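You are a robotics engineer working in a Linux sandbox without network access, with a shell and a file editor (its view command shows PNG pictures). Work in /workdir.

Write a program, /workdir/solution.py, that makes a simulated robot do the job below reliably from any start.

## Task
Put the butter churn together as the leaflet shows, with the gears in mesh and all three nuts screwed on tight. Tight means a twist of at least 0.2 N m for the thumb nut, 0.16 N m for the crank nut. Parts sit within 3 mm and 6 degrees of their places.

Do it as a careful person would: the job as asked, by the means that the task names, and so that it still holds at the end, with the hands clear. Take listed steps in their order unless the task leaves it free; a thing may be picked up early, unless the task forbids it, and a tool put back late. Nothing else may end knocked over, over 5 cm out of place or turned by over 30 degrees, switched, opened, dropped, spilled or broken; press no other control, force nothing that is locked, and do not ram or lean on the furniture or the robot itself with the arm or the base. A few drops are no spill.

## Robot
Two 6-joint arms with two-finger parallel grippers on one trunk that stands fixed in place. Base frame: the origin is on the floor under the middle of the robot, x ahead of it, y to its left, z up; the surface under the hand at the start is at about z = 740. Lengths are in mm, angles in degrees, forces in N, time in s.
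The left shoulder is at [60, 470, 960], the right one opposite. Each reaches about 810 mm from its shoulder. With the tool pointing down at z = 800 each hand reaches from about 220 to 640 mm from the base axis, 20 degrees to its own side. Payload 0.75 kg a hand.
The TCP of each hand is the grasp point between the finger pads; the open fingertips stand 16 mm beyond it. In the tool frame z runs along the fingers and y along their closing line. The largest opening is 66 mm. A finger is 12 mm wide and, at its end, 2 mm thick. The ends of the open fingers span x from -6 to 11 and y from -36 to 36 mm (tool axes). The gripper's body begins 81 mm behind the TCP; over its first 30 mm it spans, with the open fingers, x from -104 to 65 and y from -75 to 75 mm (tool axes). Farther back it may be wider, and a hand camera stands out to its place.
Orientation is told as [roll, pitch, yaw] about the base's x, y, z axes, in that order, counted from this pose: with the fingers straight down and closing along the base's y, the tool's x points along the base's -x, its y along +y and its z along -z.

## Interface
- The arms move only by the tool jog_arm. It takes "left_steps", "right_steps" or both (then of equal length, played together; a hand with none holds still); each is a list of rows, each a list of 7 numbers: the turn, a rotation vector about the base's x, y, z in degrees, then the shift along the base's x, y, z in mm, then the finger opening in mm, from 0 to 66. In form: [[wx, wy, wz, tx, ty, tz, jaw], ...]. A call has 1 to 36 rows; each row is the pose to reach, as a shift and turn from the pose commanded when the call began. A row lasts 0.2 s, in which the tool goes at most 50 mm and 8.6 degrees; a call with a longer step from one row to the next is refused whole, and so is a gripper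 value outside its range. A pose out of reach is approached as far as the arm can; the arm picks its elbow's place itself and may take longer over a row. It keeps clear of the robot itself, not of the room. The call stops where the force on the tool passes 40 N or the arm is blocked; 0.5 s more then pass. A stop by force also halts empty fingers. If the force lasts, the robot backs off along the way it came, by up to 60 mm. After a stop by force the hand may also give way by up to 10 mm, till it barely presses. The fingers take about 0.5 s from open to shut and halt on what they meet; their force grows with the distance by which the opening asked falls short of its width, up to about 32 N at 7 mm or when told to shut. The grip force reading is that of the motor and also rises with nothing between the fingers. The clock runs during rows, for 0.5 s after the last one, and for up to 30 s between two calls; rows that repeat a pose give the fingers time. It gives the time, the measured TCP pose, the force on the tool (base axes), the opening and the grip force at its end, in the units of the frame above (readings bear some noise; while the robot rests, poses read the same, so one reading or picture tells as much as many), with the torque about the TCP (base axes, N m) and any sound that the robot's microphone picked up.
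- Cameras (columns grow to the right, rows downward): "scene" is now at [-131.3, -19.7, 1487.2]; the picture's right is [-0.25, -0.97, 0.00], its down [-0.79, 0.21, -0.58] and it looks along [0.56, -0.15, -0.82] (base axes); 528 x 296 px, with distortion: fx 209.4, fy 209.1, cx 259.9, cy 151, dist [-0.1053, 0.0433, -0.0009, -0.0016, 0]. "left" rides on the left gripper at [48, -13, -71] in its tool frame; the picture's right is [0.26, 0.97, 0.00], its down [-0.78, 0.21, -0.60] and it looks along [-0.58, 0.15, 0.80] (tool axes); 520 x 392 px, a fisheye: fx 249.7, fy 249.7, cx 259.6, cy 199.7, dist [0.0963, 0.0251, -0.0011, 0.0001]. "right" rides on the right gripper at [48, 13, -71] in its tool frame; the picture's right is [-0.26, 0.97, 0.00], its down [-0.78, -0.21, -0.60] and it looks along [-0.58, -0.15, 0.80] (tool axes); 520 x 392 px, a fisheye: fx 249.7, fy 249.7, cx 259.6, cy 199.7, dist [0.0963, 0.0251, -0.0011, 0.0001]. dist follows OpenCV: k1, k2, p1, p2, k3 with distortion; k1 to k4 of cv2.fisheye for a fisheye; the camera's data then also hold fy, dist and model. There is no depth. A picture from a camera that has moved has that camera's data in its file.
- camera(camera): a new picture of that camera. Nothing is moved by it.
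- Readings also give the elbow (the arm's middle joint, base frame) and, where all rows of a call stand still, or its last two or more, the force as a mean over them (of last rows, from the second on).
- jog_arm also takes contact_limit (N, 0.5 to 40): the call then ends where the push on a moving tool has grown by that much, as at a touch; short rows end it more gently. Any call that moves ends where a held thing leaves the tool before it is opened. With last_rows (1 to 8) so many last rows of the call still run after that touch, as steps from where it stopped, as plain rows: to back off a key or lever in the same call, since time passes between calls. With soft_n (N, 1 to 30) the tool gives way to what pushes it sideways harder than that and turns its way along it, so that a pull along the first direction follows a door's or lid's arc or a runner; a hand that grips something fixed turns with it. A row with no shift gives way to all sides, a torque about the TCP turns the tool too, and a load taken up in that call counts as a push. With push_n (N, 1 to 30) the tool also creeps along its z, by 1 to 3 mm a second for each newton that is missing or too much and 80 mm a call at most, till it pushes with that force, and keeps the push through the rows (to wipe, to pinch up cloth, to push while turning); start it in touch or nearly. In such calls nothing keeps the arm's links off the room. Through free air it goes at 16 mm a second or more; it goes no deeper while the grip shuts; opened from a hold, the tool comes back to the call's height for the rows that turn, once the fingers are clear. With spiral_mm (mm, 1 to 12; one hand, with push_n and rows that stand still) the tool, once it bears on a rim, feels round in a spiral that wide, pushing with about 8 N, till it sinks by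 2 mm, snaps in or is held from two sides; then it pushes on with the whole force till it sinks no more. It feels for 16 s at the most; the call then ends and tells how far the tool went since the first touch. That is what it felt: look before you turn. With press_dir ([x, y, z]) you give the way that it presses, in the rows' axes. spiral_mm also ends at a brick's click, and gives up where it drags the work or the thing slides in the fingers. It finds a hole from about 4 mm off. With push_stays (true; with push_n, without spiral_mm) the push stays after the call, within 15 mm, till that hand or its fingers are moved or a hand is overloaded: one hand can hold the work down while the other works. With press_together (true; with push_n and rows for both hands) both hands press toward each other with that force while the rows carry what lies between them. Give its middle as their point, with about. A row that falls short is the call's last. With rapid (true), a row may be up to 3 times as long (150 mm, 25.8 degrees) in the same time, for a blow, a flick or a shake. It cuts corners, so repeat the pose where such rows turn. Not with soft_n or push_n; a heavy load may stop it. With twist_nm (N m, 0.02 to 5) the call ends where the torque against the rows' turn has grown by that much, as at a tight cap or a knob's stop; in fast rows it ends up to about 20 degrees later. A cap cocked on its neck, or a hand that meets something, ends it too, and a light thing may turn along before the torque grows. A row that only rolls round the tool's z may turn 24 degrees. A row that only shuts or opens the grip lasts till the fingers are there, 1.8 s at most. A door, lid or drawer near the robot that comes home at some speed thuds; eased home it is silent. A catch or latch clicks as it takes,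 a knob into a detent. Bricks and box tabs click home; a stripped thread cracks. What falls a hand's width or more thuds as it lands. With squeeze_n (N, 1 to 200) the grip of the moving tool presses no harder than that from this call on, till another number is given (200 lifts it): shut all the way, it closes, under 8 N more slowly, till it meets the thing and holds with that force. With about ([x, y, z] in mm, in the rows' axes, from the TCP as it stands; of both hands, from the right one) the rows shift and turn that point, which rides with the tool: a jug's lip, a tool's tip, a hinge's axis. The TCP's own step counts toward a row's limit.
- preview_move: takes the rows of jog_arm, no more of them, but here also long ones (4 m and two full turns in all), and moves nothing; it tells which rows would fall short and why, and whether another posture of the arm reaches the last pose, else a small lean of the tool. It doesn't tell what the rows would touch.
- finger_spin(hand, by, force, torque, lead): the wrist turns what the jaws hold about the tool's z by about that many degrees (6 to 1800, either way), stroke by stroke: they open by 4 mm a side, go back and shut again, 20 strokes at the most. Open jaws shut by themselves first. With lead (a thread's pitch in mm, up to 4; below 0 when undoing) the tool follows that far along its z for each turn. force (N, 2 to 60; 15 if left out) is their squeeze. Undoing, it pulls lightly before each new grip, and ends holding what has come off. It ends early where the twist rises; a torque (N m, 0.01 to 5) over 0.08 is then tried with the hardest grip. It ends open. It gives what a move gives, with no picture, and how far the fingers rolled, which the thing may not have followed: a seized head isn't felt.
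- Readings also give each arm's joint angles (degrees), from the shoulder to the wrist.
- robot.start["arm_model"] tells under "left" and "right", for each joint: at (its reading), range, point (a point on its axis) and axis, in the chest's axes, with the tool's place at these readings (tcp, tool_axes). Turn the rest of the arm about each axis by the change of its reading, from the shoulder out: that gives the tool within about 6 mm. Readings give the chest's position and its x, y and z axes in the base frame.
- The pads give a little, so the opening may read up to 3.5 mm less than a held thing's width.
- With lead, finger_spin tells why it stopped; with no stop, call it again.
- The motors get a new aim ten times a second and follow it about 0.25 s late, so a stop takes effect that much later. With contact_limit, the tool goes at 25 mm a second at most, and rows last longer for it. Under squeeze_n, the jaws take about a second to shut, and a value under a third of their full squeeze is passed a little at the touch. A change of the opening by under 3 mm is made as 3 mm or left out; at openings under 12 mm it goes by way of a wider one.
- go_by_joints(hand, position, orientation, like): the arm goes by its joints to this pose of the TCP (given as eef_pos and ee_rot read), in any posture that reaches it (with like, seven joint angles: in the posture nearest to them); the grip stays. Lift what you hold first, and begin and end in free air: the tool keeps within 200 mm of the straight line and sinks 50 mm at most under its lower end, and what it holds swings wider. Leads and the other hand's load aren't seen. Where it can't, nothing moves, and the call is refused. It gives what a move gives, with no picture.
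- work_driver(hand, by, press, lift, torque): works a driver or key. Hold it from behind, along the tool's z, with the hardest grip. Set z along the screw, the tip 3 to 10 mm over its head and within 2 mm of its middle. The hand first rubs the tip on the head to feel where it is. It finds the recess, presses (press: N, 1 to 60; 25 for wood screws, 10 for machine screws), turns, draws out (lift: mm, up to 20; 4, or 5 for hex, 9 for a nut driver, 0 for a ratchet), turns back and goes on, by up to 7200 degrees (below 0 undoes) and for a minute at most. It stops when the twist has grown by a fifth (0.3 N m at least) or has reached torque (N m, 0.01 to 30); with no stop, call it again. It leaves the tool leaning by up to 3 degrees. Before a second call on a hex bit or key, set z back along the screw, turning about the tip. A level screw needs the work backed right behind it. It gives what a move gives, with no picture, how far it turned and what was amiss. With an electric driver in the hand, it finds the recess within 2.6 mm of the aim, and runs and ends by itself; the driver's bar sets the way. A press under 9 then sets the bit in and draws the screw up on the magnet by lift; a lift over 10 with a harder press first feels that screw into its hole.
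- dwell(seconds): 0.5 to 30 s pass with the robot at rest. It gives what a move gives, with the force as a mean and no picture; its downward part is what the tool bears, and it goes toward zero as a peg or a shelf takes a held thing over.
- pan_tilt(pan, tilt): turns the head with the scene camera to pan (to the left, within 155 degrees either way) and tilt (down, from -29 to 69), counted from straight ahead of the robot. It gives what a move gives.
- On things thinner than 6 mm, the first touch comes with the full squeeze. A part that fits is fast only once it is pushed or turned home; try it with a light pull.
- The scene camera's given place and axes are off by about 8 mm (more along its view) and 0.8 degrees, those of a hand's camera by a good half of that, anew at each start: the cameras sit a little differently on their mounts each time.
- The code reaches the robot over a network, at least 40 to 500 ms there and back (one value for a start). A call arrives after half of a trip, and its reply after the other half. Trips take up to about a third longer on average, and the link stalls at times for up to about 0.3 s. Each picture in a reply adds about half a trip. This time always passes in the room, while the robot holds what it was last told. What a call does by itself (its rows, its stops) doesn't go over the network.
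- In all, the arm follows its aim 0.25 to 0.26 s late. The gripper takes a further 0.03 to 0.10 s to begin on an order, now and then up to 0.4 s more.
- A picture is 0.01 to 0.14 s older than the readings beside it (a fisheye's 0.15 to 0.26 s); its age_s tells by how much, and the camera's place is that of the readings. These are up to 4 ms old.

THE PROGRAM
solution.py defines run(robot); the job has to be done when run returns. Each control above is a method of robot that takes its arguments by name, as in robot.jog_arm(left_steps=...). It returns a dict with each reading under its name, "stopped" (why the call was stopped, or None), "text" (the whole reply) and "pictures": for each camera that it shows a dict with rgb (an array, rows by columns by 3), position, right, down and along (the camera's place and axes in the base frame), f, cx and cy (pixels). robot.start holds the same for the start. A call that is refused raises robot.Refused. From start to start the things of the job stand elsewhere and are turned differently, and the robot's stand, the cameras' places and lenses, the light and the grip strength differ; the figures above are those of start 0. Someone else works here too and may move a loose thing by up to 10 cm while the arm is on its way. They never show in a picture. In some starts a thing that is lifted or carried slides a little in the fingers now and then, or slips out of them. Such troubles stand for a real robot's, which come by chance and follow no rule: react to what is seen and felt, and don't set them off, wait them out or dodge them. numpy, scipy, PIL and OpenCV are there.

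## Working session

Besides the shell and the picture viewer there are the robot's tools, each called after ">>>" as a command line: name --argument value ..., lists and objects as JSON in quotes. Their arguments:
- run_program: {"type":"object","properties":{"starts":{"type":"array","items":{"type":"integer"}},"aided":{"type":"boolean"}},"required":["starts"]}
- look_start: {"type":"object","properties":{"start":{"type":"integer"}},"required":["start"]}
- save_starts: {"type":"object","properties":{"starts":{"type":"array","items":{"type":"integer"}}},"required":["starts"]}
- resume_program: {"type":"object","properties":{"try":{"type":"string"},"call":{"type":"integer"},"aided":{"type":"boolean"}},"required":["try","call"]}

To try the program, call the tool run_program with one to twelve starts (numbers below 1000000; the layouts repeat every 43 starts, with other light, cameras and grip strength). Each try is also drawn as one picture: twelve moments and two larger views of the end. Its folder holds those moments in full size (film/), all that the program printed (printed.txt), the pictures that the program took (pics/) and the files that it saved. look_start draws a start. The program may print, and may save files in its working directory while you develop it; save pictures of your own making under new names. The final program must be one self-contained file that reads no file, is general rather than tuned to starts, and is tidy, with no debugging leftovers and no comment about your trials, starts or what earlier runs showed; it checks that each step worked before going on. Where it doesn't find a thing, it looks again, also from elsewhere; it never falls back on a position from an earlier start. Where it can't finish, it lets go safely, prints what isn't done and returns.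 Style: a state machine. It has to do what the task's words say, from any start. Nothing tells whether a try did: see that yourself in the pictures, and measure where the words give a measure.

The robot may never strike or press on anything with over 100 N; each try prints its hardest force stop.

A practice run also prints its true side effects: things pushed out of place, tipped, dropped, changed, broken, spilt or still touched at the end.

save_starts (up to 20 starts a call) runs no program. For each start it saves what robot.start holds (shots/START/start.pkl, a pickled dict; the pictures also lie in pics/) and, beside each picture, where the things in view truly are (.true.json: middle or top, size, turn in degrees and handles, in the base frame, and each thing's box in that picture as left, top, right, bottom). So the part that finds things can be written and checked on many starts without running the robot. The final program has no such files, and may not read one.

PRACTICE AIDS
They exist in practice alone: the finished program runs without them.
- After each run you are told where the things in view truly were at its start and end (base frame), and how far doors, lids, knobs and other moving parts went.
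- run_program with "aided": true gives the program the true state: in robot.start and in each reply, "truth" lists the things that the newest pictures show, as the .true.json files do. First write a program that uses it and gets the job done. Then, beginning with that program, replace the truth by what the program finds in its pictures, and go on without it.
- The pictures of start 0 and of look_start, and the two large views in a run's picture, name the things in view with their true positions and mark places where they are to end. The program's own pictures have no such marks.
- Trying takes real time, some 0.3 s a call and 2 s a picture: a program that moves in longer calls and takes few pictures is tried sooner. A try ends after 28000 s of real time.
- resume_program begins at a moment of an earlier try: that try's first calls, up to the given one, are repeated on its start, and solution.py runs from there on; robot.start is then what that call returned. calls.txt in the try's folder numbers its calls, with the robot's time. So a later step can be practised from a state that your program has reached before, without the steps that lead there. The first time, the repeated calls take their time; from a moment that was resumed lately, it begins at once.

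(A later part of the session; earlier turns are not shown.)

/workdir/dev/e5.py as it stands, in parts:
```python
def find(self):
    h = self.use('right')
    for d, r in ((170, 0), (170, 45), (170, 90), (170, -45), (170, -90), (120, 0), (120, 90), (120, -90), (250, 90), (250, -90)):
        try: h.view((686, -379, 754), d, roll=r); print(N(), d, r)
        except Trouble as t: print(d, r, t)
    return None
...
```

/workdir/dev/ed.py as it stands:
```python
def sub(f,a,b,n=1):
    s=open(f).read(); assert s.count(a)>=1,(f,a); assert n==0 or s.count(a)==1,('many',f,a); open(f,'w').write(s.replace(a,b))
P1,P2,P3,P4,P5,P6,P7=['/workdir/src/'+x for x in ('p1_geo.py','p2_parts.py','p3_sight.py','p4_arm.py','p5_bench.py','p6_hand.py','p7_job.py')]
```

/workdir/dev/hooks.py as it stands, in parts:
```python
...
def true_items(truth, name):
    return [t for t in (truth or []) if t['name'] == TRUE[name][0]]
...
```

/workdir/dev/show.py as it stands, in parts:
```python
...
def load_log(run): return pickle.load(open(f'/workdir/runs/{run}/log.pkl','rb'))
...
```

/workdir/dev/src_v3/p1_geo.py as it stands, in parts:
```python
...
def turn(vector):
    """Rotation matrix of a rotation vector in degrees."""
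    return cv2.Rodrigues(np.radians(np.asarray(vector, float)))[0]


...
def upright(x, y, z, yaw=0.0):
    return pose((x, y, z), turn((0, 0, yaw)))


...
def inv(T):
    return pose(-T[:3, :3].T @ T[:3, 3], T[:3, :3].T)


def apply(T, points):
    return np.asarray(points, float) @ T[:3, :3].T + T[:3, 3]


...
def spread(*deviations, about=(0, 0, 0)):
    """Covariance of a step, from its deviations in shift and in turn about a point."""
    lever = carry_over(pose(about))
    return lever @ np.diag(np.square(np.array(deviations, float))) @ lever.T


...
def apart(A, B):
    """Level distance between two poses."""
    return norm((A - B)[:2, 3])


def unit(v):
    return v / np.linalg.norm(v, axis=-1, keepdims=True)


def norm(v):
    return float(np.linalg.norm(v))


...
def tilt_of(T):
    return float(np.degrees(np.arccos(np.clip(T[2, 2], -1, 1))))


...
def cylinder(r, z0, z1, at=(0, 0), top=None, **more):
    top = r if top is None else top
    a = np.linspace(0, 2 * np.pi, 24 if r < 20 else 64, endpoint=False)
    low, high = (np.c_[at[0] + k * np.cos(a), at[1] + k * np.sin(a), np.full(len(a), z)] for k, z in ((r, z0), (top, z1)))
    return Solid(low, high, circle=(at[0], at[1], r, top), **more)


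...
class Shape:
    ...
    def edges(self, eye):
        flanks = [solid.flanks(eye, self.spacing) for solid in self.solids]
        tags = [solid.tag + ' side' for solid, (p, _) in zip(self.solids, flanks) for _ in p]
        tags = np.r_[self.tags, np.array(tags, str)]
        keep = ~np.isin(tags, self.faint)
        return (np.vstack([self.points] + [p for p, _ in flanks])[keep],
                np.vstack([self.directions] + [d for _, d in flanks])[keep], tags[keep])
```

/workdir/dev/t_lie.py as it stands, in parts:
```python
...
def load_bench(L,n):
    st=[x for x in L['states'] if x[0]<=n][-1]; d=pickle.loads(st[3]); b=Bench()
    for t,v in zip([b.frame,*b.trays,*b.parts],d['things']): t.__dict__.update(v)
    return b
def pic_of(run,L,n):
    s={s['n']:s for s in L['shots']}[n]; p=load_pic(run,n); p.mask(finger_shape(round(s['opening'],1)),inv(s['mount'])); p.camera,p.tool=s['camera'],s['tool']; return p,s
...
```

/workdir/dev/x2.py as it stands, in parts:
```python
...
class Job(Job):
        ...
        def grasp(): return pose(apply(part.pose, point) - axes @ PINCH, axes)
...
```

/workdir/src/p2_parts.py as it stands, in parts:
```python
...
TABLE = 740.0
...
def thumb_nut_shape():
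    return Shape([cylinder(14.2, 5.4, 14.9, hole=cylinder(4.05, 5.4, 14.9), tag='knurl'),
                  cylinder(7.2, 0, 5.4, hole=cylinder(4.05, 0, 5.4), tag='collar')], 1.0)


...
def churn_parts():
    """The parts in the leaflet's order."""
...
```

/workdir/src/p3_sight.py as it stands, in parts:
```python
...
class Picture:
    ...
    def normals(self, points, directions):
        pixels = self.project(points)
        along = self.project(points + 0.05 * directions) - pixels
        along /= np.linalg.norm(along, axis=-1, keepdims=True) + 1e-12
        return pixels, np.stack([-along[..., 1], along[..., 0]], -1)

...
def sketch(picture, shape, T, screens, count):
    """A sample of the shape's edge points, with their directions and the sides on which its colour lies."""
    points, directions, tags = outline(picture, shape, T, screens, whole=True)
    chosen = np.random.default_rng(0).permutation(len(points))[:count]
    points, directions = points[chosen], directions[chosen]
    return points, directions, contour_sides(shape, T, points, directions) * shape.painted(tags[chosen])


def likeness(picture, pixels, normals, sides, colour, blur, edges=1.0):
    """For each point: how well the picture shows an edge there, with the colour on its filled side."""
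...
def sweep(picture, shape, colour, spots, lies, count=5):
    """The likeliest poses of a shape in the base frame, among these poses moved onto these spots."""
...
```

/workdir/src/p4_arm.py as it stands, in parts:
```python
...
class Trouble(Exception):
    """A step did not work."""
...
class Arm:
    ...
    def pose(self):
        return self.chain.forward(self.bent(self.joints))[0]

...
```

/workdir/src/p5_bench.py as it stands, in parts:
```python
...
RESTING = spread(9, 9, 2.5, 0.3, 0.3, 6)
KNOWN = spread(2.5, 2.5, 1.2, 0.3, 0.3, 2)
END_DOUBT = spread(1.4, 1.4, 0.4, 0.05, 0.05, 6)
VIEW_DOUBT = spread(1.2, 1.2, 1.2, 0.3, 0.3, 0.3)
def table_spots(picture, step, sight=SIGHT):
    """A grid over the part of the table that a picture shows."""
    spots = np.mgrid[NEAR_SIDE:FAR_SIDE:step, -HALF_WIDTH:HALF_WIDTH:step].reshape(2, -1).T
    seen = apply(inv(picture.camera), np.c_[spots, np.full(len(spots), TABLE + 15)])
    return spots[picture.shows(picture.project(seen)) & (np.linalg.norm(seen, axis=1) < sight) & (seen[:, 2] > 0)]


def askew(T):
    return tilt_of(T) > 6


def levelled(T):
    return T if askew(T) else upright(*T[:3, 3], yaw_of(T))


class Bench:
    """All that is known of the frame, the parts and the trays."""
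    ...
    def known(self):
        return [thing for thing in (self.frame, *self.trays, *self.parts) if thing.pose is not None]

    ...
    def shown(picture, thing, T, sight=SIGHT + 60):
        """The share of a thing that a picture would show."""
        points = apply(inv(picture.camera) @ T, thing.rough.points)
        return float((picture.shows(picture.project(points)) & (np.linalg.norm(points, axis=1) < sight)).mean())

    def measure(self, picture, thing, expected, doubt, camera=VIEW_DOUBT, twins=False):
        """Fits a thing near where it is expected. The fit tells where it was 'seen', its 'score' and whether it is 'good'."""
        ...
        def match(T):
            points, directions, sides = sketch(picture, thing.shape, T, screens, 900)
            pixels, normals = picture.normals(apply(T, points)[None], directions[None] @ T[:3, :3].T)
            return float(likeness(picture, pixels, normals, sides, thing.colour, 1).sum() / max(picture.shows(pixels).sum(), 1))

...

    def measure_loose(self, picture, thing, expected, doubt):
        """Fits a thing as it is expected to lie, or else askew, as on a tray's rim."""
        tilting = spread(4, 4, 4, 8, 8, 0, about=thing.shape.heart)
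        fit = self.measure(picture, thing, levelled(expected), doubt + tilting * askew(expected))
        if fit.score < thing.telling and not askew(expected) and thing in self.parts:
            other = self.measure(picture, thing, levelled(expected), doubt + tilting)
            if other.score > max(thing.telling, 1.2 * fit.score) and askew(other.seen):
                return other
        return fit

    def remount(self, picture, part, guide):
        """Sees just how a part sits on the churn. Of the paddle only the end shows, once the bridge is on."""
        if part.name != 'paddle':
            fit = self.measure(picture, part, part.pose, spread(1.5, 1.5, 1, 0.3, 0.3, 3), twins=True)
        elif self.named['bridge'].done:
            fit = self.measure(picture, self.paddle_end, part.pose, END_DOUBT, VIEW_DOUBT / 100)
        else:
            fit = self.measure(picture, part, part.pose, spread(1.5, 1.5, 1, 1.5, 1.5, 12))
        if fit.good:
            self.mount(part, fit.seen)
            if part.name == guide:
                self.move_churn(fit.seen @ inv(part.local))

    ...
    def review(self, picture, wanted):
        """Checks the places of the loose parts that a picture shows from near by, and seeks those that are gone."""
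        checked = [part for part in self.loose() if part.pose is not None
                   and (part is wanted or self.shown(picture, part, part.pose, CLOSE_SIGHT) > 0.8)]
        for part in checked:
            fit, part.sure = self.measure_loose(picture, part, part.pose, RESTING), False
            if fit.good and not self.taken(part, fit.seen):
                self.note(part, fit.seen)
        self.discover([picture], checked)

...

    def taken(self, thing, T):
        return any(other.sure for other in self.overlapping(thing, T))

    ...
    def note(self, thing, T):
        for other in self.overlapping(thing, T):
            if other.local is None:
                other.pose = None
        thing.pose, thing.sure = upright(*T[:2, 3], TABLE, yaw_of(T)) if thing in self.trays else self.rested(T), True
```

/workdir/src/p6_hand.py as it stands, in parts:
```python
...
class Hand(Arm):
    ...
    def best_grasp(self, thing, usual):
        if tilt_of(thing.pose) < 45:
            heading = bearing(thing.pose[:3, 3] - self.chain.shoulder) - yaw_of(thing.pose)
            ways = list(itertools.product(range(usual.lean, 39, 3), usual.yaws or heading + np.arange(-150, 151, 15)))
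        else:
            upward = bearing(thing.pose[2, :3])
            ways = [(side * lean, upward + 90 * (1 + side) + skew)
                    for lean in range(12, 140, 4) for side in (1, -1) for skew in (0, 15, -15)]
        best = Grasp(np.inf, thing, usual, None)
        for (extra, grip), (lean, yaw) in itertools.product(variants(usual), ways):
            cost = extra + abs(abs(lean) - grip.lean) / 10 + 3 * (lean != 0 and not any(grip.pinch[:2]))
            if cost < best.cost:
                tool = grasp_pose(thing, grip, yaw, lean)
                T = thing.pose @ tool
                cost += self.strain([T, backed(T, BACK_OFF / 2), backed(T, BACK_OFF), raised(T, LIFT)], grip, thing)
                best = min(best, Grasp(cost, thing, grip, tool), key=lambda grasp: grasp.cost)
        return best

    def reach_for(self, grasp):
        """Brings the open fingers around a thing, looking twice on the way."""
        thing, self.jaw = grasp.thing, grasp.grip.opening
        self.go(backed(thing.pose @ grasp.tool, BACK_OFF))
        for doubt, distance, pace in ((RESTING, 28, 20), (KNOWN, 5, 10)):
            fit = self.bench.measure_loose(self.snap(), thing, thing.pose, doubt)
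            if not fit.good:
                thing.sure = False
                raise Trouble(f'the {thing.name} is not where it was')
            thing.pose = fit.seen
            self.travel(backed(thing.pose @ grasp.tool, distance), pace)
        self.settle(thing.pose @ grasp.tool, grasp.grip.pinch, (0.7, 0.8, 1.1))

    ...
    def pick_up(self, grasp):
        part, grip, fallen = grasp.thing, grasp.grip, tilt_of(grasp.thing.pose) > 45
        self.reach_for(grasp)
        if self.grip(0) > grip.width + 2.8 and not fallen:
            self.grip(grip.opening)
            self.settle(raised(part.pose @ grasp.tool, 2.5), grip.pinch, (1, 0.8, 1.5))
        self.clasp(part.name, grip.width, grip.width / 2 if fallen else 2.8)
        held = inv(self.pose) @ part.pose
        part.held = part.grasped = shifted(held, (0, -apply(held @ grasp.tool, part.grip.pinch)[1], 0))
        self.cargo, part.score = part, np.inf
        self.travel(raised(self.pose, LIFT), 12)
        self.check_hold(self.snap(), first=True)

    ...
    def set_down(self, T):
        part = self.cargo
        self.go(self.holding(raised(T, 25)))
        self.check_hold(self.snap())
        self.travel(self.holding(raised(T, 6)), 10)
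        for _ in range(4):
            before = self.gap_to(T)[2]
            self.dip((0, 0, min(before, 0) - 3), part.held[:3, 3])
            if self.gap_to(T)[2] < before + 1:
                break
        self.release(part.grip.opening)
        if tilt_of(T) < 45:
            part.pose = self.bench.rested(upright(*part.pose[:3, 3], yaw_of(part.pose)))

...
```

View /workdir/pics/m.png

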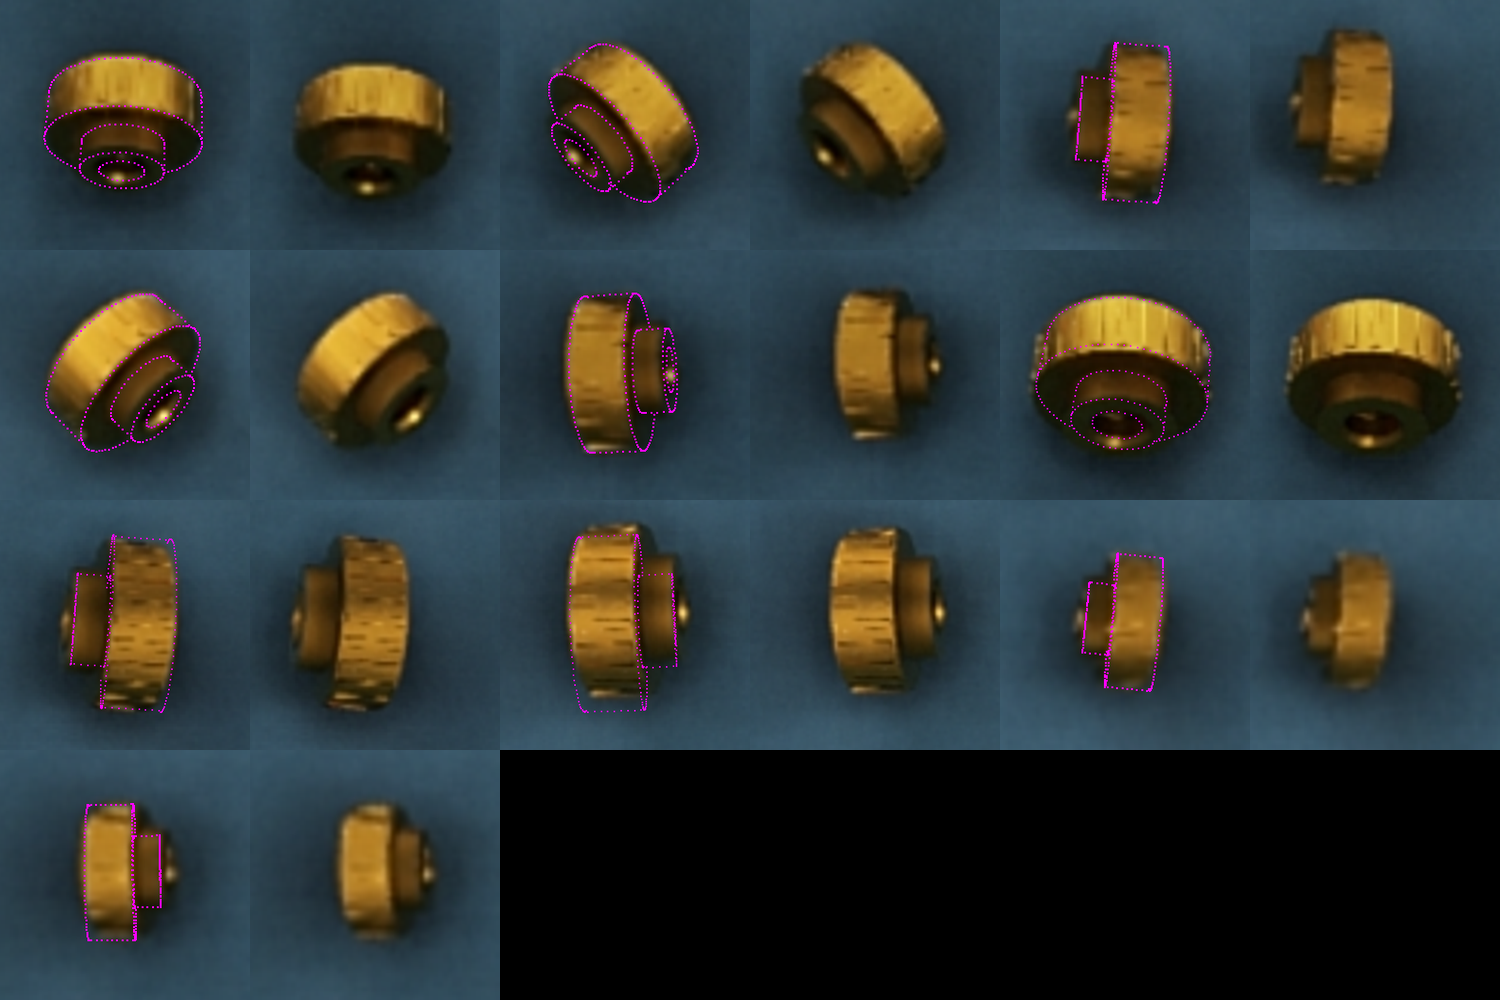

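```bash
cd /workdir/dev; cat > x10.py <<'E'
from ed import *
sub(P2,"cylinder(7.2, 0, 5.4,","cylinder(7.9, 0, 5.4,")
s=open(P5).read(); i=s.index("    def measure_loose("); j=s.index("    def remount(")
s=s[:i]+'''    def measure_loose(self, picture, thing, expected, doubt):
        """Fits a thing that stands on the table, or one that lies askew and so has no known tilt."""
        return self.measure(picture, thing, levelled(expected), doubt + tilting(thing) * askew(expected))

'''+s[j:]
i=s.index("        for part in checked:\n"); j=s.index("    def taken(")
s=s[:i]+'''        fits = [(part, self.measure_loose(picture, part, part.pose, RESTING)) for part in checked]
        for part in checked:
            part.sure = False
        self.believe([(fit.score / part.telling, part, fit.seen) for part, fit in fits if not askew(part.pose)], 1.0)
        self.discover([picture], checked)
        self.believe([(fit.score, part, fit.seen) for part, fit in fits], 0.0)

    def candidates(self, picture, thing, shape, lies):
        spots = table_spots(picture, 7.0 if thing in self.trays else 3.5)
        return [T for _, T in sweep(picture, shape, thing.colour, spots, lies)
                if self.shown(picture, thing, T) > 0.7 and not self.taken(thing, T)]

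    def standing(self, picture, thing, doubt):
        """Fits of a thing at the places where it may stand."""
        lies = [upright(0, 0, TABLE + 3, yaw) for yaw in thing.yaws]
        return [self.measure(picture, thing, T, doubt) for T in self.candidates(picture, thing, thing.rough, lies)]

    def fallen(self, picture, part):
        """Fits of a part where it may lean on something or lie on its side, the way round that explains more edges."""
        doubt = FOUND + tilting(part)
        fits = [fit for fit in self.standing(picture, part, doubt) if askew(fit.seen) and tilt_of(fit.seen) < 40]
        if part.lying is not None:
            about_face = inv(part.lying) @ upright(0, 0, 0, 180) @ part.lying
            for T in self.candidates(picture, part, part.shape, [upright(0, 0, TABLE + 3, yaw) @ part.lying for yaw in range(0, 360, 15)]):
                fit = self.measure(picture, part, T, doubt)
                if fit.good and abs(tilt_of(fit.seen) - tilt_of(T)) < 25:
                    other = self.measure(picture, part, fit.seen @ about_face, doubt)
                    score, fit = fit.score, max(fit, other, key=lambda fit: fit.count * (fit.support - 0.3))
                    fit.score = max(fit.score, score)
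                    fits.append(fit)
        return fits

    def discover(self, pictures, things):
        """Looks all over the pictures for the things whose places are not known."""
        finds = [(fit.score / thing.telling, thing, fit.seen) for thing in things if not thing.sure
                 for picture in pictures for fit in self.standing(picture, thing, FOUND)]
        self.believe([find for find in finds if find[1] in self.trays], 1.0)
        self.believe(finds, 1.12)
        finds += [(0.95 * fit.score / part.telling, part, fit.seen) for part in things if not part.sure and part in self.parts
                  for picture in pictures for fit in self.fallen(picture, part)]
        self.believe(finds, 1.0)

    def believe(self, finds, least):
        """Notes the finds that deserve more trust than the least, the best first; a place that misled before counts less."""
        def rank(find):
            return -find[0] * 0.8 ** sum(apart(find[2], T) < 20 for T in find[1].misses)
        for trust, thing, T in sorted(finds, key=rank):
            if trust > least and not thing.sure and not self.taken(thing, T):
                self.note(thing, T)

'''+s[j:]
open(P5,'w').write(s)
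sub(P5,"END_DOUBT =","FOUND = spread(3, 3, 3, 0.3, 0.3, 10)\nEND_DOUBT =")
sub(P5,'''def levelled(T):''','''def tilting(thing):
    return spread(4, 4, 4, 8, 8, 0, about=thing.shape.heart)


def levelled(T):''')
E
python3 x10.py; cat > t_lie4.py <<'E'
from t_lie import *
old=Bench.fallen
def f(self,p,th):
    r=old(self,p,th); g=[(round(x.score/th.telling,2),np.round(x.seen[:3,3]).tolist(),np.round(x.seen[:3,2],2).tolist()) for x in r if x.score>.9*th.telling]
    if g: print('   fallen',th.name,g)
    return r
Bench.fallen=f
for a in sys.argv[1:]:
    run,n,name=a.split(':'); n=int(n); L=load_log(run); b=load_bench(L,n); p,s=pic_of(run,L,n); t=time.time(); part=[x for x in b.parts if x.name.startswith(name)][0]
    if part.pose is None: part.pose=upright(686,-379,740)
    b.review(p,part); print(a,part.sure,np.round(part.pose[:3,3]),np.round(part.pose[:3,2],2),round(time.time()-t),[(t['centre'],t['tilt']) for t in true_items(s['truth'],part.name)])
E
grep -A16 "lid slipped" ../runs/028_start7/out.txt | cut -c1-130; python3 t_lie4.py 028_start2:{328,330,332}:second 032_start2:{328,330,332,336,338,346}:second
```

```text
put_on: the lid slipped out of the left hand
== 195 recover lid t=438.2 real=1131
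  199 slide  gap  F [-0.  0. -4.] []
  200 slide  gap  F [ 0. -1. -3.] []
== 200 aim lid t=447.0 real=1133
  203 see frame 0.71/624/1.80 by [ 0.3  0.2  0.1 -0.   0.1  0.1] err [ 1.  -1.6  0.8] 0.2
  203 see paddle 0.74/675/1.78 by [-0.1  0.5  0.3  0.2  0.  -0. ] err [ 0.4 -0.6  1. ] -0.1
== 203 find lid t=451.5 real=1136
  205 see lid 0.15/278/0.00 BAD by [19.  16.7 -1.1  0.1 -0.   0. ] err [-10.  -21.5   1.9] tilt 13
205 discover lid -
  207 see lid 0.59/283/1.16 by [29.  36.4  6.6  0.2 -0.4 -0.3] err [ 0.1 -1.9  9.6] tilt 13
== 207 pick lid t=460.7 real=1142
  grasp left lid at [506. 229. 740.] cost 0.4 lean 10 j5 22 room 6.0 stretch 475
  209 see lid 0.33/254/0.00 BAD by [-4.5  4.6 -2.3  0.   0.   0.3] err [-4.4  2.7  0.7] tilt 13
pick: the lid is not where it was
== 209 recover lid t=464.3 real=1145
  210 slide  gap  F [-0. -0. -6.] []
   fallen second thumb nut [(1.02, [685.0, -377.0, 739.0], [0.43, -0.15, 0.89]), (1.13, [678.0, -377.0, 752.0], [0.99, -0.14, 0.0]), (1.06, [678.0, -377.0, 752.0], [0.99, -0.16, 0.0])]
028_start2:328:second True [ 678. -377.  752.] [ 0.99 -0.14  0.  ] 4 [([679.0, -383.0, 754.0], 90), ([299.0, -111.0, 888.0], 0)]
   fallen second thumb nut [(0.95, [682.0, -379.0, 752.0], [0.95, -0.2, 0.23])]
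028_start2:330:second False [ 690. -377.  740.] [0. 0. 1.] 2 [([679.0, -383.0, 754.0], 90), ([299.0, -111.0, 888.0], 0)]
   fallen second thumb nut [(0.95, [684.0, -380.0, 738.0], [0.5, 0.06, 0.86]), (1.11, [679.0, -377.0, 750.0], [0.99, -0.15, -0.01]), (1.13, [699.0, -381.0, 748.0], [-0.99, 0.16, 0.02]), (1.1, [678.0, -377.0, 752.0], [0.99, -0.15, -0.01]), (1.1, [678.0, -377.0, 751.0], [0.99, -0.15, -0.01])]
028_start2:332:second True [ 699. -381.  748.] [-0.99  0.16  0.02] 2 [([679.0, -383.0, 754.0], 90), ([299.0, -111.0, 888.0], 0)]Traceback (most recent call last):
  File "/workdir/dev/t_lie4.py", line 9, in <module>
    run,n,name=a.split(':'); n=int(n); L=load_log(run); b=load_bench(L,n); p,s=pic_of(run,L,n); t=time.time(); part=[x for x in b.parts if x.name.startswith(name)][0]
                                                          ~~~~~~~~~~^^^^^
  File "/workdir/dev/t_lie.py", line 5, in load_bench
    st=[x for x in L['states'] if x[0]<=n][-1]; d=pickle.loads(st[3]); b=Bench()
       ~~~~~~~~~~~~~~~~~~~~~~~~~~~~~~~~~~~^^^^
IndexError: list index out of range
```

```bash
cd /workdir/dev; cat > x11.py <<'E'
from ed import *
sub(P5,'''        """Fits a thing that stands on the table, or one that lies askew and so has no known tilt."""
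        return self.measure(picture, thing, levelled(expected), doubt + tilting(thing) * askew(expected))
''','''        """Fits a thing that stands or lies askew; if it is on its side, the way round that explains more edges."""
        fit = self.measure(picture, thing, levelled(expected), doubt + tilting(thing) * askew(expected))
        if fit.good and fallen(fit.seen) and thing.lying is not None:
            other = self.measure(picture, thing, fit.seen @ inv(thing.lying) @ upright(0, 0, 0, 180) @ thing.lying, tilting(thing) / 25)
            fit.seen = max(fit, other, key=lambda fit: fit.count * (fit.support - 0.3)).seen
        return fit
''')
s=open(P5).read(); i=s.index("    def fallen(self"); j=s.index("    def discover(")
s=s[:i]+'''    def upset(self, picture, part):
        """Fits of a part at the places where it may lean on something or lie on its side."""
        fits = [fit for fit in self.standing(picture, part, FOUND + tilting(part)) if askew(fit.seen) and not fallen(fit.seen)]
        lies = [] if part.lying is None else [upright(0, 0, TABLE + 3, yaw) @ part.lying for yaw in range(0, 360, 15)]
        return fits + [self.measure_loose(picture, part, T, FOUND) for T in self.candidates(picture, part, part.shape, lies)]

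'''+s[j:]
open(P5,'w').write(s)
sub(P5,"self.fallen(picture, part)","self.upset(picture, part)")
sub(P5,"def tilting(thing):","def fallen(T):\n    return tilt_of(T) > 42\n\n\ndef tilting(thing):")
sub(P5,'''        self.believe([(fit.score / part.telling, part, fit.seen) for part, fit in fits if not askew(part.pose)], 1.0)
        self.discover([picture], checked)
        self.believe([(fit.score, part, fit.seen) for part, fit in fits], 0.0)
''','''        self.believe(finds, 1.0)
        self.discover([picture], checked)
        self.believe(finds, 0.0)
''')
sub(P5,'''        fits = [(part, self.measure_loose(picture, part, part.pose, RESTING)) for part in checked]
''','''        fits = [self.measure_loose(picture, part, part.pose, RESTING) for part in checked]
        finds = [(fit.score / part.telling, part, fit.seen) for part, fit in zip(checked, fits)]
''')
sub(P6,"if tilt_of(thing.pose) < 45:","if not fallen(thing.pose):")
sub(P6,"""        part, grip, fallen = grasp.thing, grasp.grip, tilt_of(grasp.thing.pose) > 45
""","""        part, grip = grasp.thing, grasp.grip
""")
sub(P6,"2.8 and not fallen:","2.8 and not fallen(part.pose):")
sub(P6,"/ 2 if fallen else 2.8","/ 2 if fallen(part.pose) else 2.8")
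sub(P6,"        if tilt_of(T) < 45:\n","        if not fallen(T):\n")
sub(P6,'''            if not fit.good:
                thing.sure = False
                raise Trouble(f'the {thing.name} is not where it was')
            thing.pose = fit.seen
''','''            swung = tilt_of(inv(thing.pose) @ fit.seen) > 25
            thing.pose = fit.seen if fit.good else thing.pose
            if swung or not fit.good:
                thing.sure = False
                raise Trouble(f'the {thing.name} is not where it was')
''')
E
python3 x11.py; sed -i 's/Bench.fallen/Bench.upset/g' t_lie4.py; sed -i 's/st=\[x for x in L\[.states.\] if x\[0\]<=n\]\[-1\]; d=pickle.loads(st\[3\]); b=Bench()/st=[x for x in L["states"] if x[0]<=n][-1]; d=pickle.loads(st[3]); b=Bench()/' t_lie.py
sed -i 's/b=load_bench(L,n);/b=load_bench(L if L["states"] else load_log("028_start2"),n if L["states"] else 326);/' t_lie4.py
python3 t_lie4.py 028_start2:{328,330,332}:second 032_start2:{328,330,332,334,336,338,340,342,344,346}:second 028_start7:{205,207}:lid | cut -c1-250 | sed 's/, (\[299.*//'
```

```text
   fallen second thumb nut [(1.02, [685.0, -377.0, 739.0], [0.43, -0.15, 0.89]), (1.13, [678.0, -377.0, 752.0], [0.99, -0.15, 0.01]), (1.06, [678.0, -377.0, 752.0], [0.99, -0.16, 0.0])]
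028_start2:328:second True [ 678. -377.  752.] [ 0.99 -0.15  0.01] 4 [([679.0, -383.0, 754.0], 90)
   fallen second thumb nut [(0.95, [678.0, -380.0, 754.0], [0.99, -0.11, 0.02])]
028_start2:330:second False [ 690. -377.  740.] [0. 0. 1.] 2 [([679.0, -383.0, 754.0], 90)
   fallen second thumb nut [(0.95, [684.0, -380.0, 738.0], [0.5, 0.06, 0.86]), (1.11, [678.0, -377.0, 751.0], [0.99, -0.16, -0.01]), (0.91, [699.0, -381.0, 750.0], [-0.99, 0.16, 0.01]), (1.1, [677.0, -376.0, 754.0], [0.99, -0.16, -0.0]), (1.1, [678.0
028_start2:332:second True [ 678. -377.  751.] [ 0.99 -0.16 -0.01] 2 [([679.0, -383.0, 754.0], 90)
   fallen second thumb nut [(1.02, [686.0, -377.0, 741.0], [0.38, -0.14, 0.91]), (1.08, [678.0, -377.0, 753.0], [0.99, -0.13, 0.02]), (0.99, [678.0, -376.0, 752.0], [0.99, -0.16, -0.05])]
032_start2:328:second True [ 678. -377.  753.] [ 0.99 -0.13  0.02] 1 [([679.0, -383.0, 754.0], 90)
   fallen second thumb nut [(1.05, [678.0, -378.0, 753.0], [0.99, -0.11, 0.01]), (0.98, [678.0, -377.0, 752.0], [0.99, -0.11, 0.01]), (0.97, [677.0, -378.0, 753.0], [0.99, -0.12, 0.02])]
032_start2:330:second False [ 690. -377.  740.] [0. 0. 1.] 2 [([679.0, -383.0, 754.0], 90)
   fallen second thumb nut [(1.0, [679.0, -379.0, 756.0], [0.98, -0.18, 0.12])]
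032_start2:332:second False [ 690. -377.  740.] [0. 0. 1.] 2 [([679.0, -383.0, 754.0], 90)
   fallen second thumb nut [(1.03, [683.0, -378.0, 745.0], [0.61, 0.05, 0.79]), (1.01, [684.0, -379.0, 741.0], [0.46, 0.12, 0.88]), (1.1, [677.0, -376.0, 754.0], [0.99, -0.13, 0.02])]
032_start2:334:second True [ 677. -376.  754.] [ 0.99 -0.13  0.02] 1 [([679.0, -383.0, 754.0], 90)
032_start2:336:second False [ 690. -377.  740.] [0. 0. 1.] 1 [([679.0, -383.0, 754.0], 90)
   fallen second thumb nut [(1.01, [687.0, -376.0, 741.0], [0.19, -0.12, 0.98]), (1.11, [696.0, -379.0, 754.0], [-0.99, 0.14, -0.04]), (0.96, [680.0, -376.0, 749.0], [0.99, -0.11, 0.09])]
032_start2:338:second True [ 696. -379.  754.] [-0.99  0.14 -0.04] 1 [([679.0, -383.0, 754.0], 90)
032_start2:340:second False [ 690. -377.  740.] [0. 0. 1.] 2 [([679.0, -383.0, 754.0], 90)
032_start2:342:second False [ 690. -377.  740.] [0. 0. 1.] 1 [([679.0, -383.0, 754.0], 90)
032_start2:344:second False [ 690. -377.  740.] [0. 0. 1.] 2 [([679.0, -383.0, 754.0], 90)
   fallen second thumb nut [(0.91, [680.0, -375.0, 754.0], [0.97, -0.11, 0.21])]
032_start2:346:second False [ 690. -377.  740.] [0. 0. 1.] 2 [([679.0, -383.0, 754.0], 90)
   fallen lid [(1.26, [507.0, 230.0, 754.0], [-0.22, 0.0, 0.98])]
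028_start7:205:lid True [507. 230. 754.] [-0.22  0.    0.98] 2 [([506.0, 231.0, 762.0], 13)]
   fallen lid [(1.29, [507.0, 229.0, 754.0], [-0.22, 0.0, 0.98])]
028_start7:207:lid True [507. 229. 754.] [-0.22  0.    0.98] 2 [([506.0, 231.0, 762.0], 13)]
```

```bash
cd /workdir/dev; cat > t_lie5.py <<'E'
from t_lie import *
b=Bench(); nut=b.parts[5]
flip=pose((0,0,20.3),turn((180,0,0)))
def both(p,T):
    f=b.measure(p,nut,T,tilting(nut)/9); g=b.measure(p,nut,f.seen@flip,tilting(nut)/25); f=b.measure(p,nut,g.seen@flip,tilting(nut)/25)
    a=np.degrees(np.arcsin(unit((p.camera-f.seen)[:3,3])@f.seen[:3,2]))
    def lk(x):
        pts,d,sd=sketch(p,nut.shape,x.pose,(),900); px,nm=p.normals(apply(x.pose,pts)[None],d[None]@x.pose[:3,:3].T); return likeness(p,px,nm,sd,None,1).sum()
    return f"d{norm((p.camera-f.seen)[:3,3]):.0f} a{a:.0f} right {f.count} {f.support:.2f} wrong {g.count} {g.support:.2f} even-at {(f.count*f.support-g.count*g.support)/(f.count-g.count+1e-6):.2f} grain {lk(f):.0f} {lk(g):.0f}"
T0=pose((678,-377,753),turn((0,0,-8))@turn((0,90,0)))
for run,ns in (('028_start2',(35,209,244,328,330,332)),('032_start2',range(328,347,2))):
    L=load_log(run)
    for n in ns: print(n,both(pic_of(run,L,n)[0],T0))
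for s in (13,17,43,46,49):
    run=f'031_start{s}'; L=load_log(run); k=0
    for sh in L['shots']:
        for nm,e,f in sh['fits']:
            if 'first thumb' in nm and f['good'] and f['seen'][2,3]<750 and k<4:
                k+=1; print(s,both(pic_of(run,L,sh['n'])[0],f['seen']))
E
python3 t_lie5.py
```

```text
35 d410 a-35 right 257 0.74 wrong 192 0.85 even-at 0.40 grain 101 100
209 d337 a-34 right 255 0.77 wrong 192 0.84 even-at 0.57 grain 127 114
244 d233 a-58 right 264 0.71 wrong 178 0.87 even-at 0.38 grain 140 115
328 d253 a-23 right 251 0.84 wrong 203 0.79 even-at 1.04 grain 129 118
330 d334 a-15 right 251 0.65 wrong 212 0.68 even-at 0.51 grain 81 85
332 d330 a-22 right 251 0.73 wrong 206 0.79 even-at 0.42 grain 96 110
328 d177 a-25 right 248 0.67 wrong 198 0.73 even-at 0.42 grain 139 121
330 d175 a-20 right 249 0.76 wrong 203 0.76 even-at 0.72 grain 137 119
332 d175 a-0 right 251 0.71 wrong 215 0.61 even-at 1.28 grain 104 80
334 d175 a-22 right 249 0.76 wrong 201 0.76 even-at 0.73 grain 149 129
336 d176 a-9 right 249 0.72 wrong 210 0.59 even-at 1.46 grain 97 74
338 d130 a-27 right 249 0.61 wrong 191 0.66 even-at 0.43 grain 130 107
340 d128 a-6 right 248 0.69 wrong 212 0.54 even-at 1.58 grain 111 84
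342 d128 a-8 right 248 0.71 wrong 210 0.60 even-at 1.29 grain 108 78
344 d260 a-0 right 253 0.64 wrong 218 0.61 even-at 0.86 grain 73 63
346 d259 a-12 right 249 0.70 wrong 210 0.62 even-at 1.10 grain 92 83
13 d263 a72 right 184 0.93 wrong 270 0.59 even-at -0.16 grain 151 174
13 d172 a72 right 181 0.91 wrong 267 0.54 even-at -0.24 grain 152 149
13 d127 a65 right 178 0.86 wrong 262 0.53 even-at -0.17 grain 144 134
17 d269 a70 right 184 0.91 wrong 271 0.58 even-at -0.14 grain 153 172
17 d179 a72 right 183 0.89 wrong 267 0.53 even-at -0.24 grain 134 129
17 d136 a64 right 178 0.88 wrong 263 0.56 even-at -0.12 grain 133 126
43 d269 a66 right 183 0.99 wrong 269 0.58 even-at -0.29 grain 153 174
43 d270 a72 right 184 0.89 wrong 272 0.54 even-at -0.18 grain 144 169
43 d181 a75 right 183 0.86 wrong 268 0.50 even-at -0.27 grain 152 153
43 d136 a69 right 180 0.87 wrong 265 0.51 even-at -0.26 grain 144 135
46 d246 a70 right 183 0.83 wrong 269 0.47 even-at -0.28 grain 149 151
46 d260 a80 right 184 0.90 wrong 272 0.59 even-at -0.06 grain 157 167
46 d171 a73 right 182 0.86 wrong 266 0.52 even-at -0.21 grain 148 141
46 d128 a65 right 178 0.79 wrong 264 0.47 even-at -0.20 grain 135 115
49 d255 a72 right 184 0.91 wrong 271 0.54 even-at -0.26 grain 150 166
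49 d167 a74 right 182 0.87 wrong 269 0.52 even-at -0.21 grain 152 146
49 d124 a67 right 179 0.80 wrong 265 0.52 even-at -0.08 grain 138 125
```

```bash
cd /workdir/dev; python3 - <<'E'
from ed import *
sub(P5,"(fit.support - 0.3)","(fit.support - 0.15)")
E
cat > t_lie6.py <<'E'
from t_lie import *
import copy
from multiprocessing import Pool
def one(s):
    run=f'031_start{s}'; L=load_log(run); S=[x[0] for x in L['states']]; k=[i for i,x in enumerate(L['states']) if x[1]=='survey'][0]
    b=load_bench(L,S[k+1]); ns=[x['n'] for x in L['shots'] if S[k]<x['n']<=S[k+1]][:6]; out=[]
    for n in ns:
        p=pic_of(run,L,n)[0]
        for part in churn_parts():
            if part.name.startswith('second'): continue
            b.parts.append(part)
            for f in b.upset(p,part):
                if f.score>.85*part.telling and not b.taken(part,f.seen): out.append(f"{s}:{n} {part.name} {f.score/part.telling:.2f} sup {f.support:.2f}/{f.count} {np.round(f.seen[:3,3]).astype(int)} t{tilt_of(f.seen):.0f}")
            b.parts.pop()
    return out
with Pool(os.cpu_count()) as P: print('\n'.join(sorted(sum(P.map(one,(13,15,17,18,19,43,46,49)),[]),key=lambda l:l.split()[1:3])))
E
nproc; time python3 t_lie6.py
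```

```text
< truncated: earlier output is in /tmp/bash_jobs.1000/1ad60c0eaf2b/stdout >
ar 1.17 sup 0.50/472 [429 589 757] t90
13:35 small gear 1.00 sup 0.49/427 [309 584 749] t12
13:35 small gear 1.05 sup 0.48/421 [331 632 755] t87
13:35 small gear 0.98 sup 0.51/424 [346 574 755] t87
13:35 small gear 1.02 sup 0.47/449 [350 622 761] t93
13:39 small gear 0.98 sup 0.46/423 [708 -53 749] t13
13:39 small gear 1.17 sup 0.51/461 [ 703 -148  758] t83
13:39 small gear 1.37 sup 0.49/459 [ 711 -123  752] t74
13:43 small gear 1.08 sup 0.48/418 [ 599 -331  763] t104
15:31 small gear 1.83 sup 0.79/57 [555 418 751] t7
15:31 small gear 1.80 sup 0.76/283 [545 427 761] t89
15:31 small gear 1.16 sup 0.55/159 [624 420 759] t89
15:33 small gear 1.63 sup 0.83/54 [580 411 764] t92
15:33 small gear 2.08 sup 0.89/111 [576 351 758] t89
15:33 small gear 1.07 sup 0.48/460 [444 516 758] t90
15:39 small gear 1.37 sup 0.48/461 [ 702 -241  756] t91
17:31 small gear 1.57 sup 0.88/92 [571 543 747] t42
17:31 small gear 1.85 sup 0.88/92 [529 541 752] t42
17:31 small gear 2.00 sup 0.98/83 [526 546 747] t42
17:31 small gear 0.99 sup 0.68/82 [529 551 747] t72
17:31 small gear 0.92 sup 0.65/62 [561 525 760] t91
17:33 small gear 1.61 sup 0.71/87 [555 535 730] t19
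17:33 small gear 1.68 sup 0.82/114 [545 538 756] t90
17:33 small gear 1.87 sup 0.83/259 [505 510 753] t90
17:35 small gear 0.90 sup 0.45/430 [327 639 751] t13
17:35 small gear 1.00 sup 0.48/427 [329 619 754] t91
17:39 small gear 0.98 sup 0.48/421 [716 -49 750] t11
17:39 small gear 1.02 sup 0.48/474 [ 713 -143  755] t84
18:31 small gear 0.92 sup 0.55/42 [622 497 754] t90
18:31 small gear 1.01 sup 0.67/102 [647 536 749] t72
18:31 small gear 1.10 sup 0.80/75 [670 549 750] t97
18:33 small gear 1.72 sup 0.92/36 [663 519 736] t7
18:33 small gear 0.93 sup 0.50/26 [665 514 757] t89
18:33 small gear 1.90 sup 0.86/73 [658 470 753] t89
18:33 small gear 1.08 sup 0.73/48 [689 501 756] t90
18:35 small gear 0.90 sup 0.51/423 [335 635 751] t10
19:31 small gear 1.04 sup 0.51/112 [585 521 743] t10
19:31 small gear 2.82 sup 0.86/36 [589 518 756] t77
19:31 small gear 1.02 sup 0.55/38 [616 547 746] t83
19:33 small gear 2.74 sup 0.98/56 [608 447 754] t88
19:33 small gear 2.55 sup 0.84/51 [598 500 758] t93
19:35 small gear 1.01 sup 0.47/420 [327 636 754] t9
19:35 small gear 1.17 sup 0.59/441 [308 584 740] t10
19:35 small gear 1.02 sup 0.45/424 [328 644 754] t92
19:35 small gear 1.06 sup 0.48/423 [325 631 769] t91
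19:35 small gear 1.03 sup 0.51/426 [308 651 753] t86
19:35 small gear 1.00 sup 0.50/420 [305 566 760] t93
19:41 small gear 1.39 sup 0.54/449 [ 525 -125  767] t92
43:31 small gear 1.40 sup 0.70/66 [602 392 740] t11
43:31 small gear 0.97 sup 0.50/107 [614 407 739] t10
43:31 small gear 1.67 sup 0.67/231 [595 406 757] t90
43:31 small gear 1.69 sup 0.72/47 [594 381 757] t93
43:33 small gear 1.90 sup 0.73/166 [598 366 759] t89
43:33 small gear 1.22 sup 0.70/40 [604 311 750] t92
43:35 small gear 1.00 sup 0.55/419 [329 580 760] t92
46:31 small gear 1.39 sup 0.67/49 [570 545 746] t8
46:31 small gear 1.48 sup 0.74/90 [579 565 736] t9
46:31 small gear 1.47 sup 0.64/251 [583 540 759] t89
46:31 small gear 0.92 sup 0.58/97 [578 528 761] t82
46:33 small gear 1.79 sup 0.83/64 [558 568 752] t91
46:33 small gear 1.06 sup 0.56/72 [581 537 758] t91
46:35 small gear 1.33 sup 0.59/85 [546 576 754] t99
49:31 small gear 1.76 sup 0.59/78 [593 391 747] t16
49:31 small gear 1.26 sup 0.59/49 [588 390 762] t89
49:31 small gear 2.31 sup 0.86/83 [569 442 753] t81
49:31 small gear 2.98 sup 0.90/41 [572 435 760] t90
49:33 small gear 2.23 sup 0.83/63 [575 419 747] t84
49:33 small gear 1.80 sup 0.74/103 [597 356 757] t103
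49:33 small gear 1.32 sup 0.70/110 [616 387 764] t89
49:33 small gear 0.94 sup 0.52/145 [620 387 762] t88
49:35 small gear 2.37 sup 0.85/126 [645 366 748] t35
49:35 small gear 0.95 sup 0.60/190 [599 356 746] t33
49:35 small gear 1.43 sup 0.55/221 [642 353 756] t92
49:35 small gear 1.53 sup 0.60/463 [347 461 749] t70
49:35 small gear 1.09 sup 0.52/420 [330 579 757] t90
49:39 small gear 1.31 sup 0.48/468 [ 709 -233  756] t92
Still running in the background as job /tmp/bash_jobs.1000/1ad60c0eaf2b (pid 7078).
```

```bash
cd /tmp/bash_jobs.1000/1ad60c0eaf2b; head -1 stdout; cat stderr; python3 - <<'E'
import re,collections
D=collections.defaultdict(list)
for l in open('stdout'):
    m=re.match(r'\d+:\d+ (.*?) ([\d.]+) sup ([\d.]+)/(\d+) \[(.*)\] t(\d+)',l)
    if m: D[m.group(1),int(m.group(6))>42].append((float(m.group(2)),float(m.group(3)),int(m.group(4))))
for k,v in D.items(): v.sort(reverse=True); print(k,len(v),v[:7])
E
```

```text
2

real	9m40.086s
user	19m4.194s
sys	0m0.781s
('crank', False) 12 [(1.13, 0.57, 134), (1.03, 0.53, 90), (0.98, 0.58, 166), (0.97, 0.54, 117), (0.93, 0.59, 396), (0.92, 0.53, 255), (0.91, 0.51, 400)]
('crank nut', False) 9 [(1.07, 0.72, 131), (1.06, 0.69, 133), (1.05, 0.82, 136), (0.99, 0.7, 169), (0.94, 0.83, 108), (0.92, 0.73, 226), (0.88, 0.7, 226)]
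('crank nut', True) 50 [(1.16, 0.96, 27), (1.11, 0.85, 61), (1.08, 0.81, 176), (1.07, 0.92, 36), (1.06, 0.64, 137), (1.05, 0.84, 229), (1.03, 0.81, 239)]
('first thumb nut', False) 9 [(1.19, 0.95, 74), (1.17, 0.93, 43), (1.13, 0.89, 35), (1.06, 0.67, 61), (1.04, 1.0, 55), (0.91, 0.91, 65), (0.89, 0.88, 49)]
('first thumb nut', True) 23 [(1.18, 0.81, 32), (1.16, 0.84, 43), (1.15, 1.0, 59), (1.11, 0.89, 28), (1.07, 0.97, 29), (1.07, 0.64, 56), (1.06, 0.75, 48)]
('jar', False) 3 [(0.96, 0.43, 384), (0.93, 0.45, 395), (0.87, 0.42, 395)]
('paddle', True) 3 [(1.12, 0.61, 388), (1.02, 0.6, 404), (0.86, 0.45, 708)]
('paddle', False) 9 [(1.24, 0.5, 218), (1.05, 0.54, 675), (1.05, 0.45, 679), (0.97, 0.59, 536), (0.97, 0.58, 535), (0.9, 0.45, 599), (0.9, 0.43, 658)]
('small gear', False) 22 [(2.37, 0.85, 126), (2.0, 0.98, 83), (1.85, 0.88, 92), (1.83, 0.79, 57), (1.76, 0.59, 78), (1.72, 0.92, 36), (1.61, 0.71, 87)]
('small gear', True) 59 [(2.98, 0.9, 41), (2.82, 0.86, 36), (2.74, 0.98, 56), (2.6, 0.88, 127), (2.55, 0.84, 51), (2.31, 0.86, 83), (2.23, 0.83, 63)]
```

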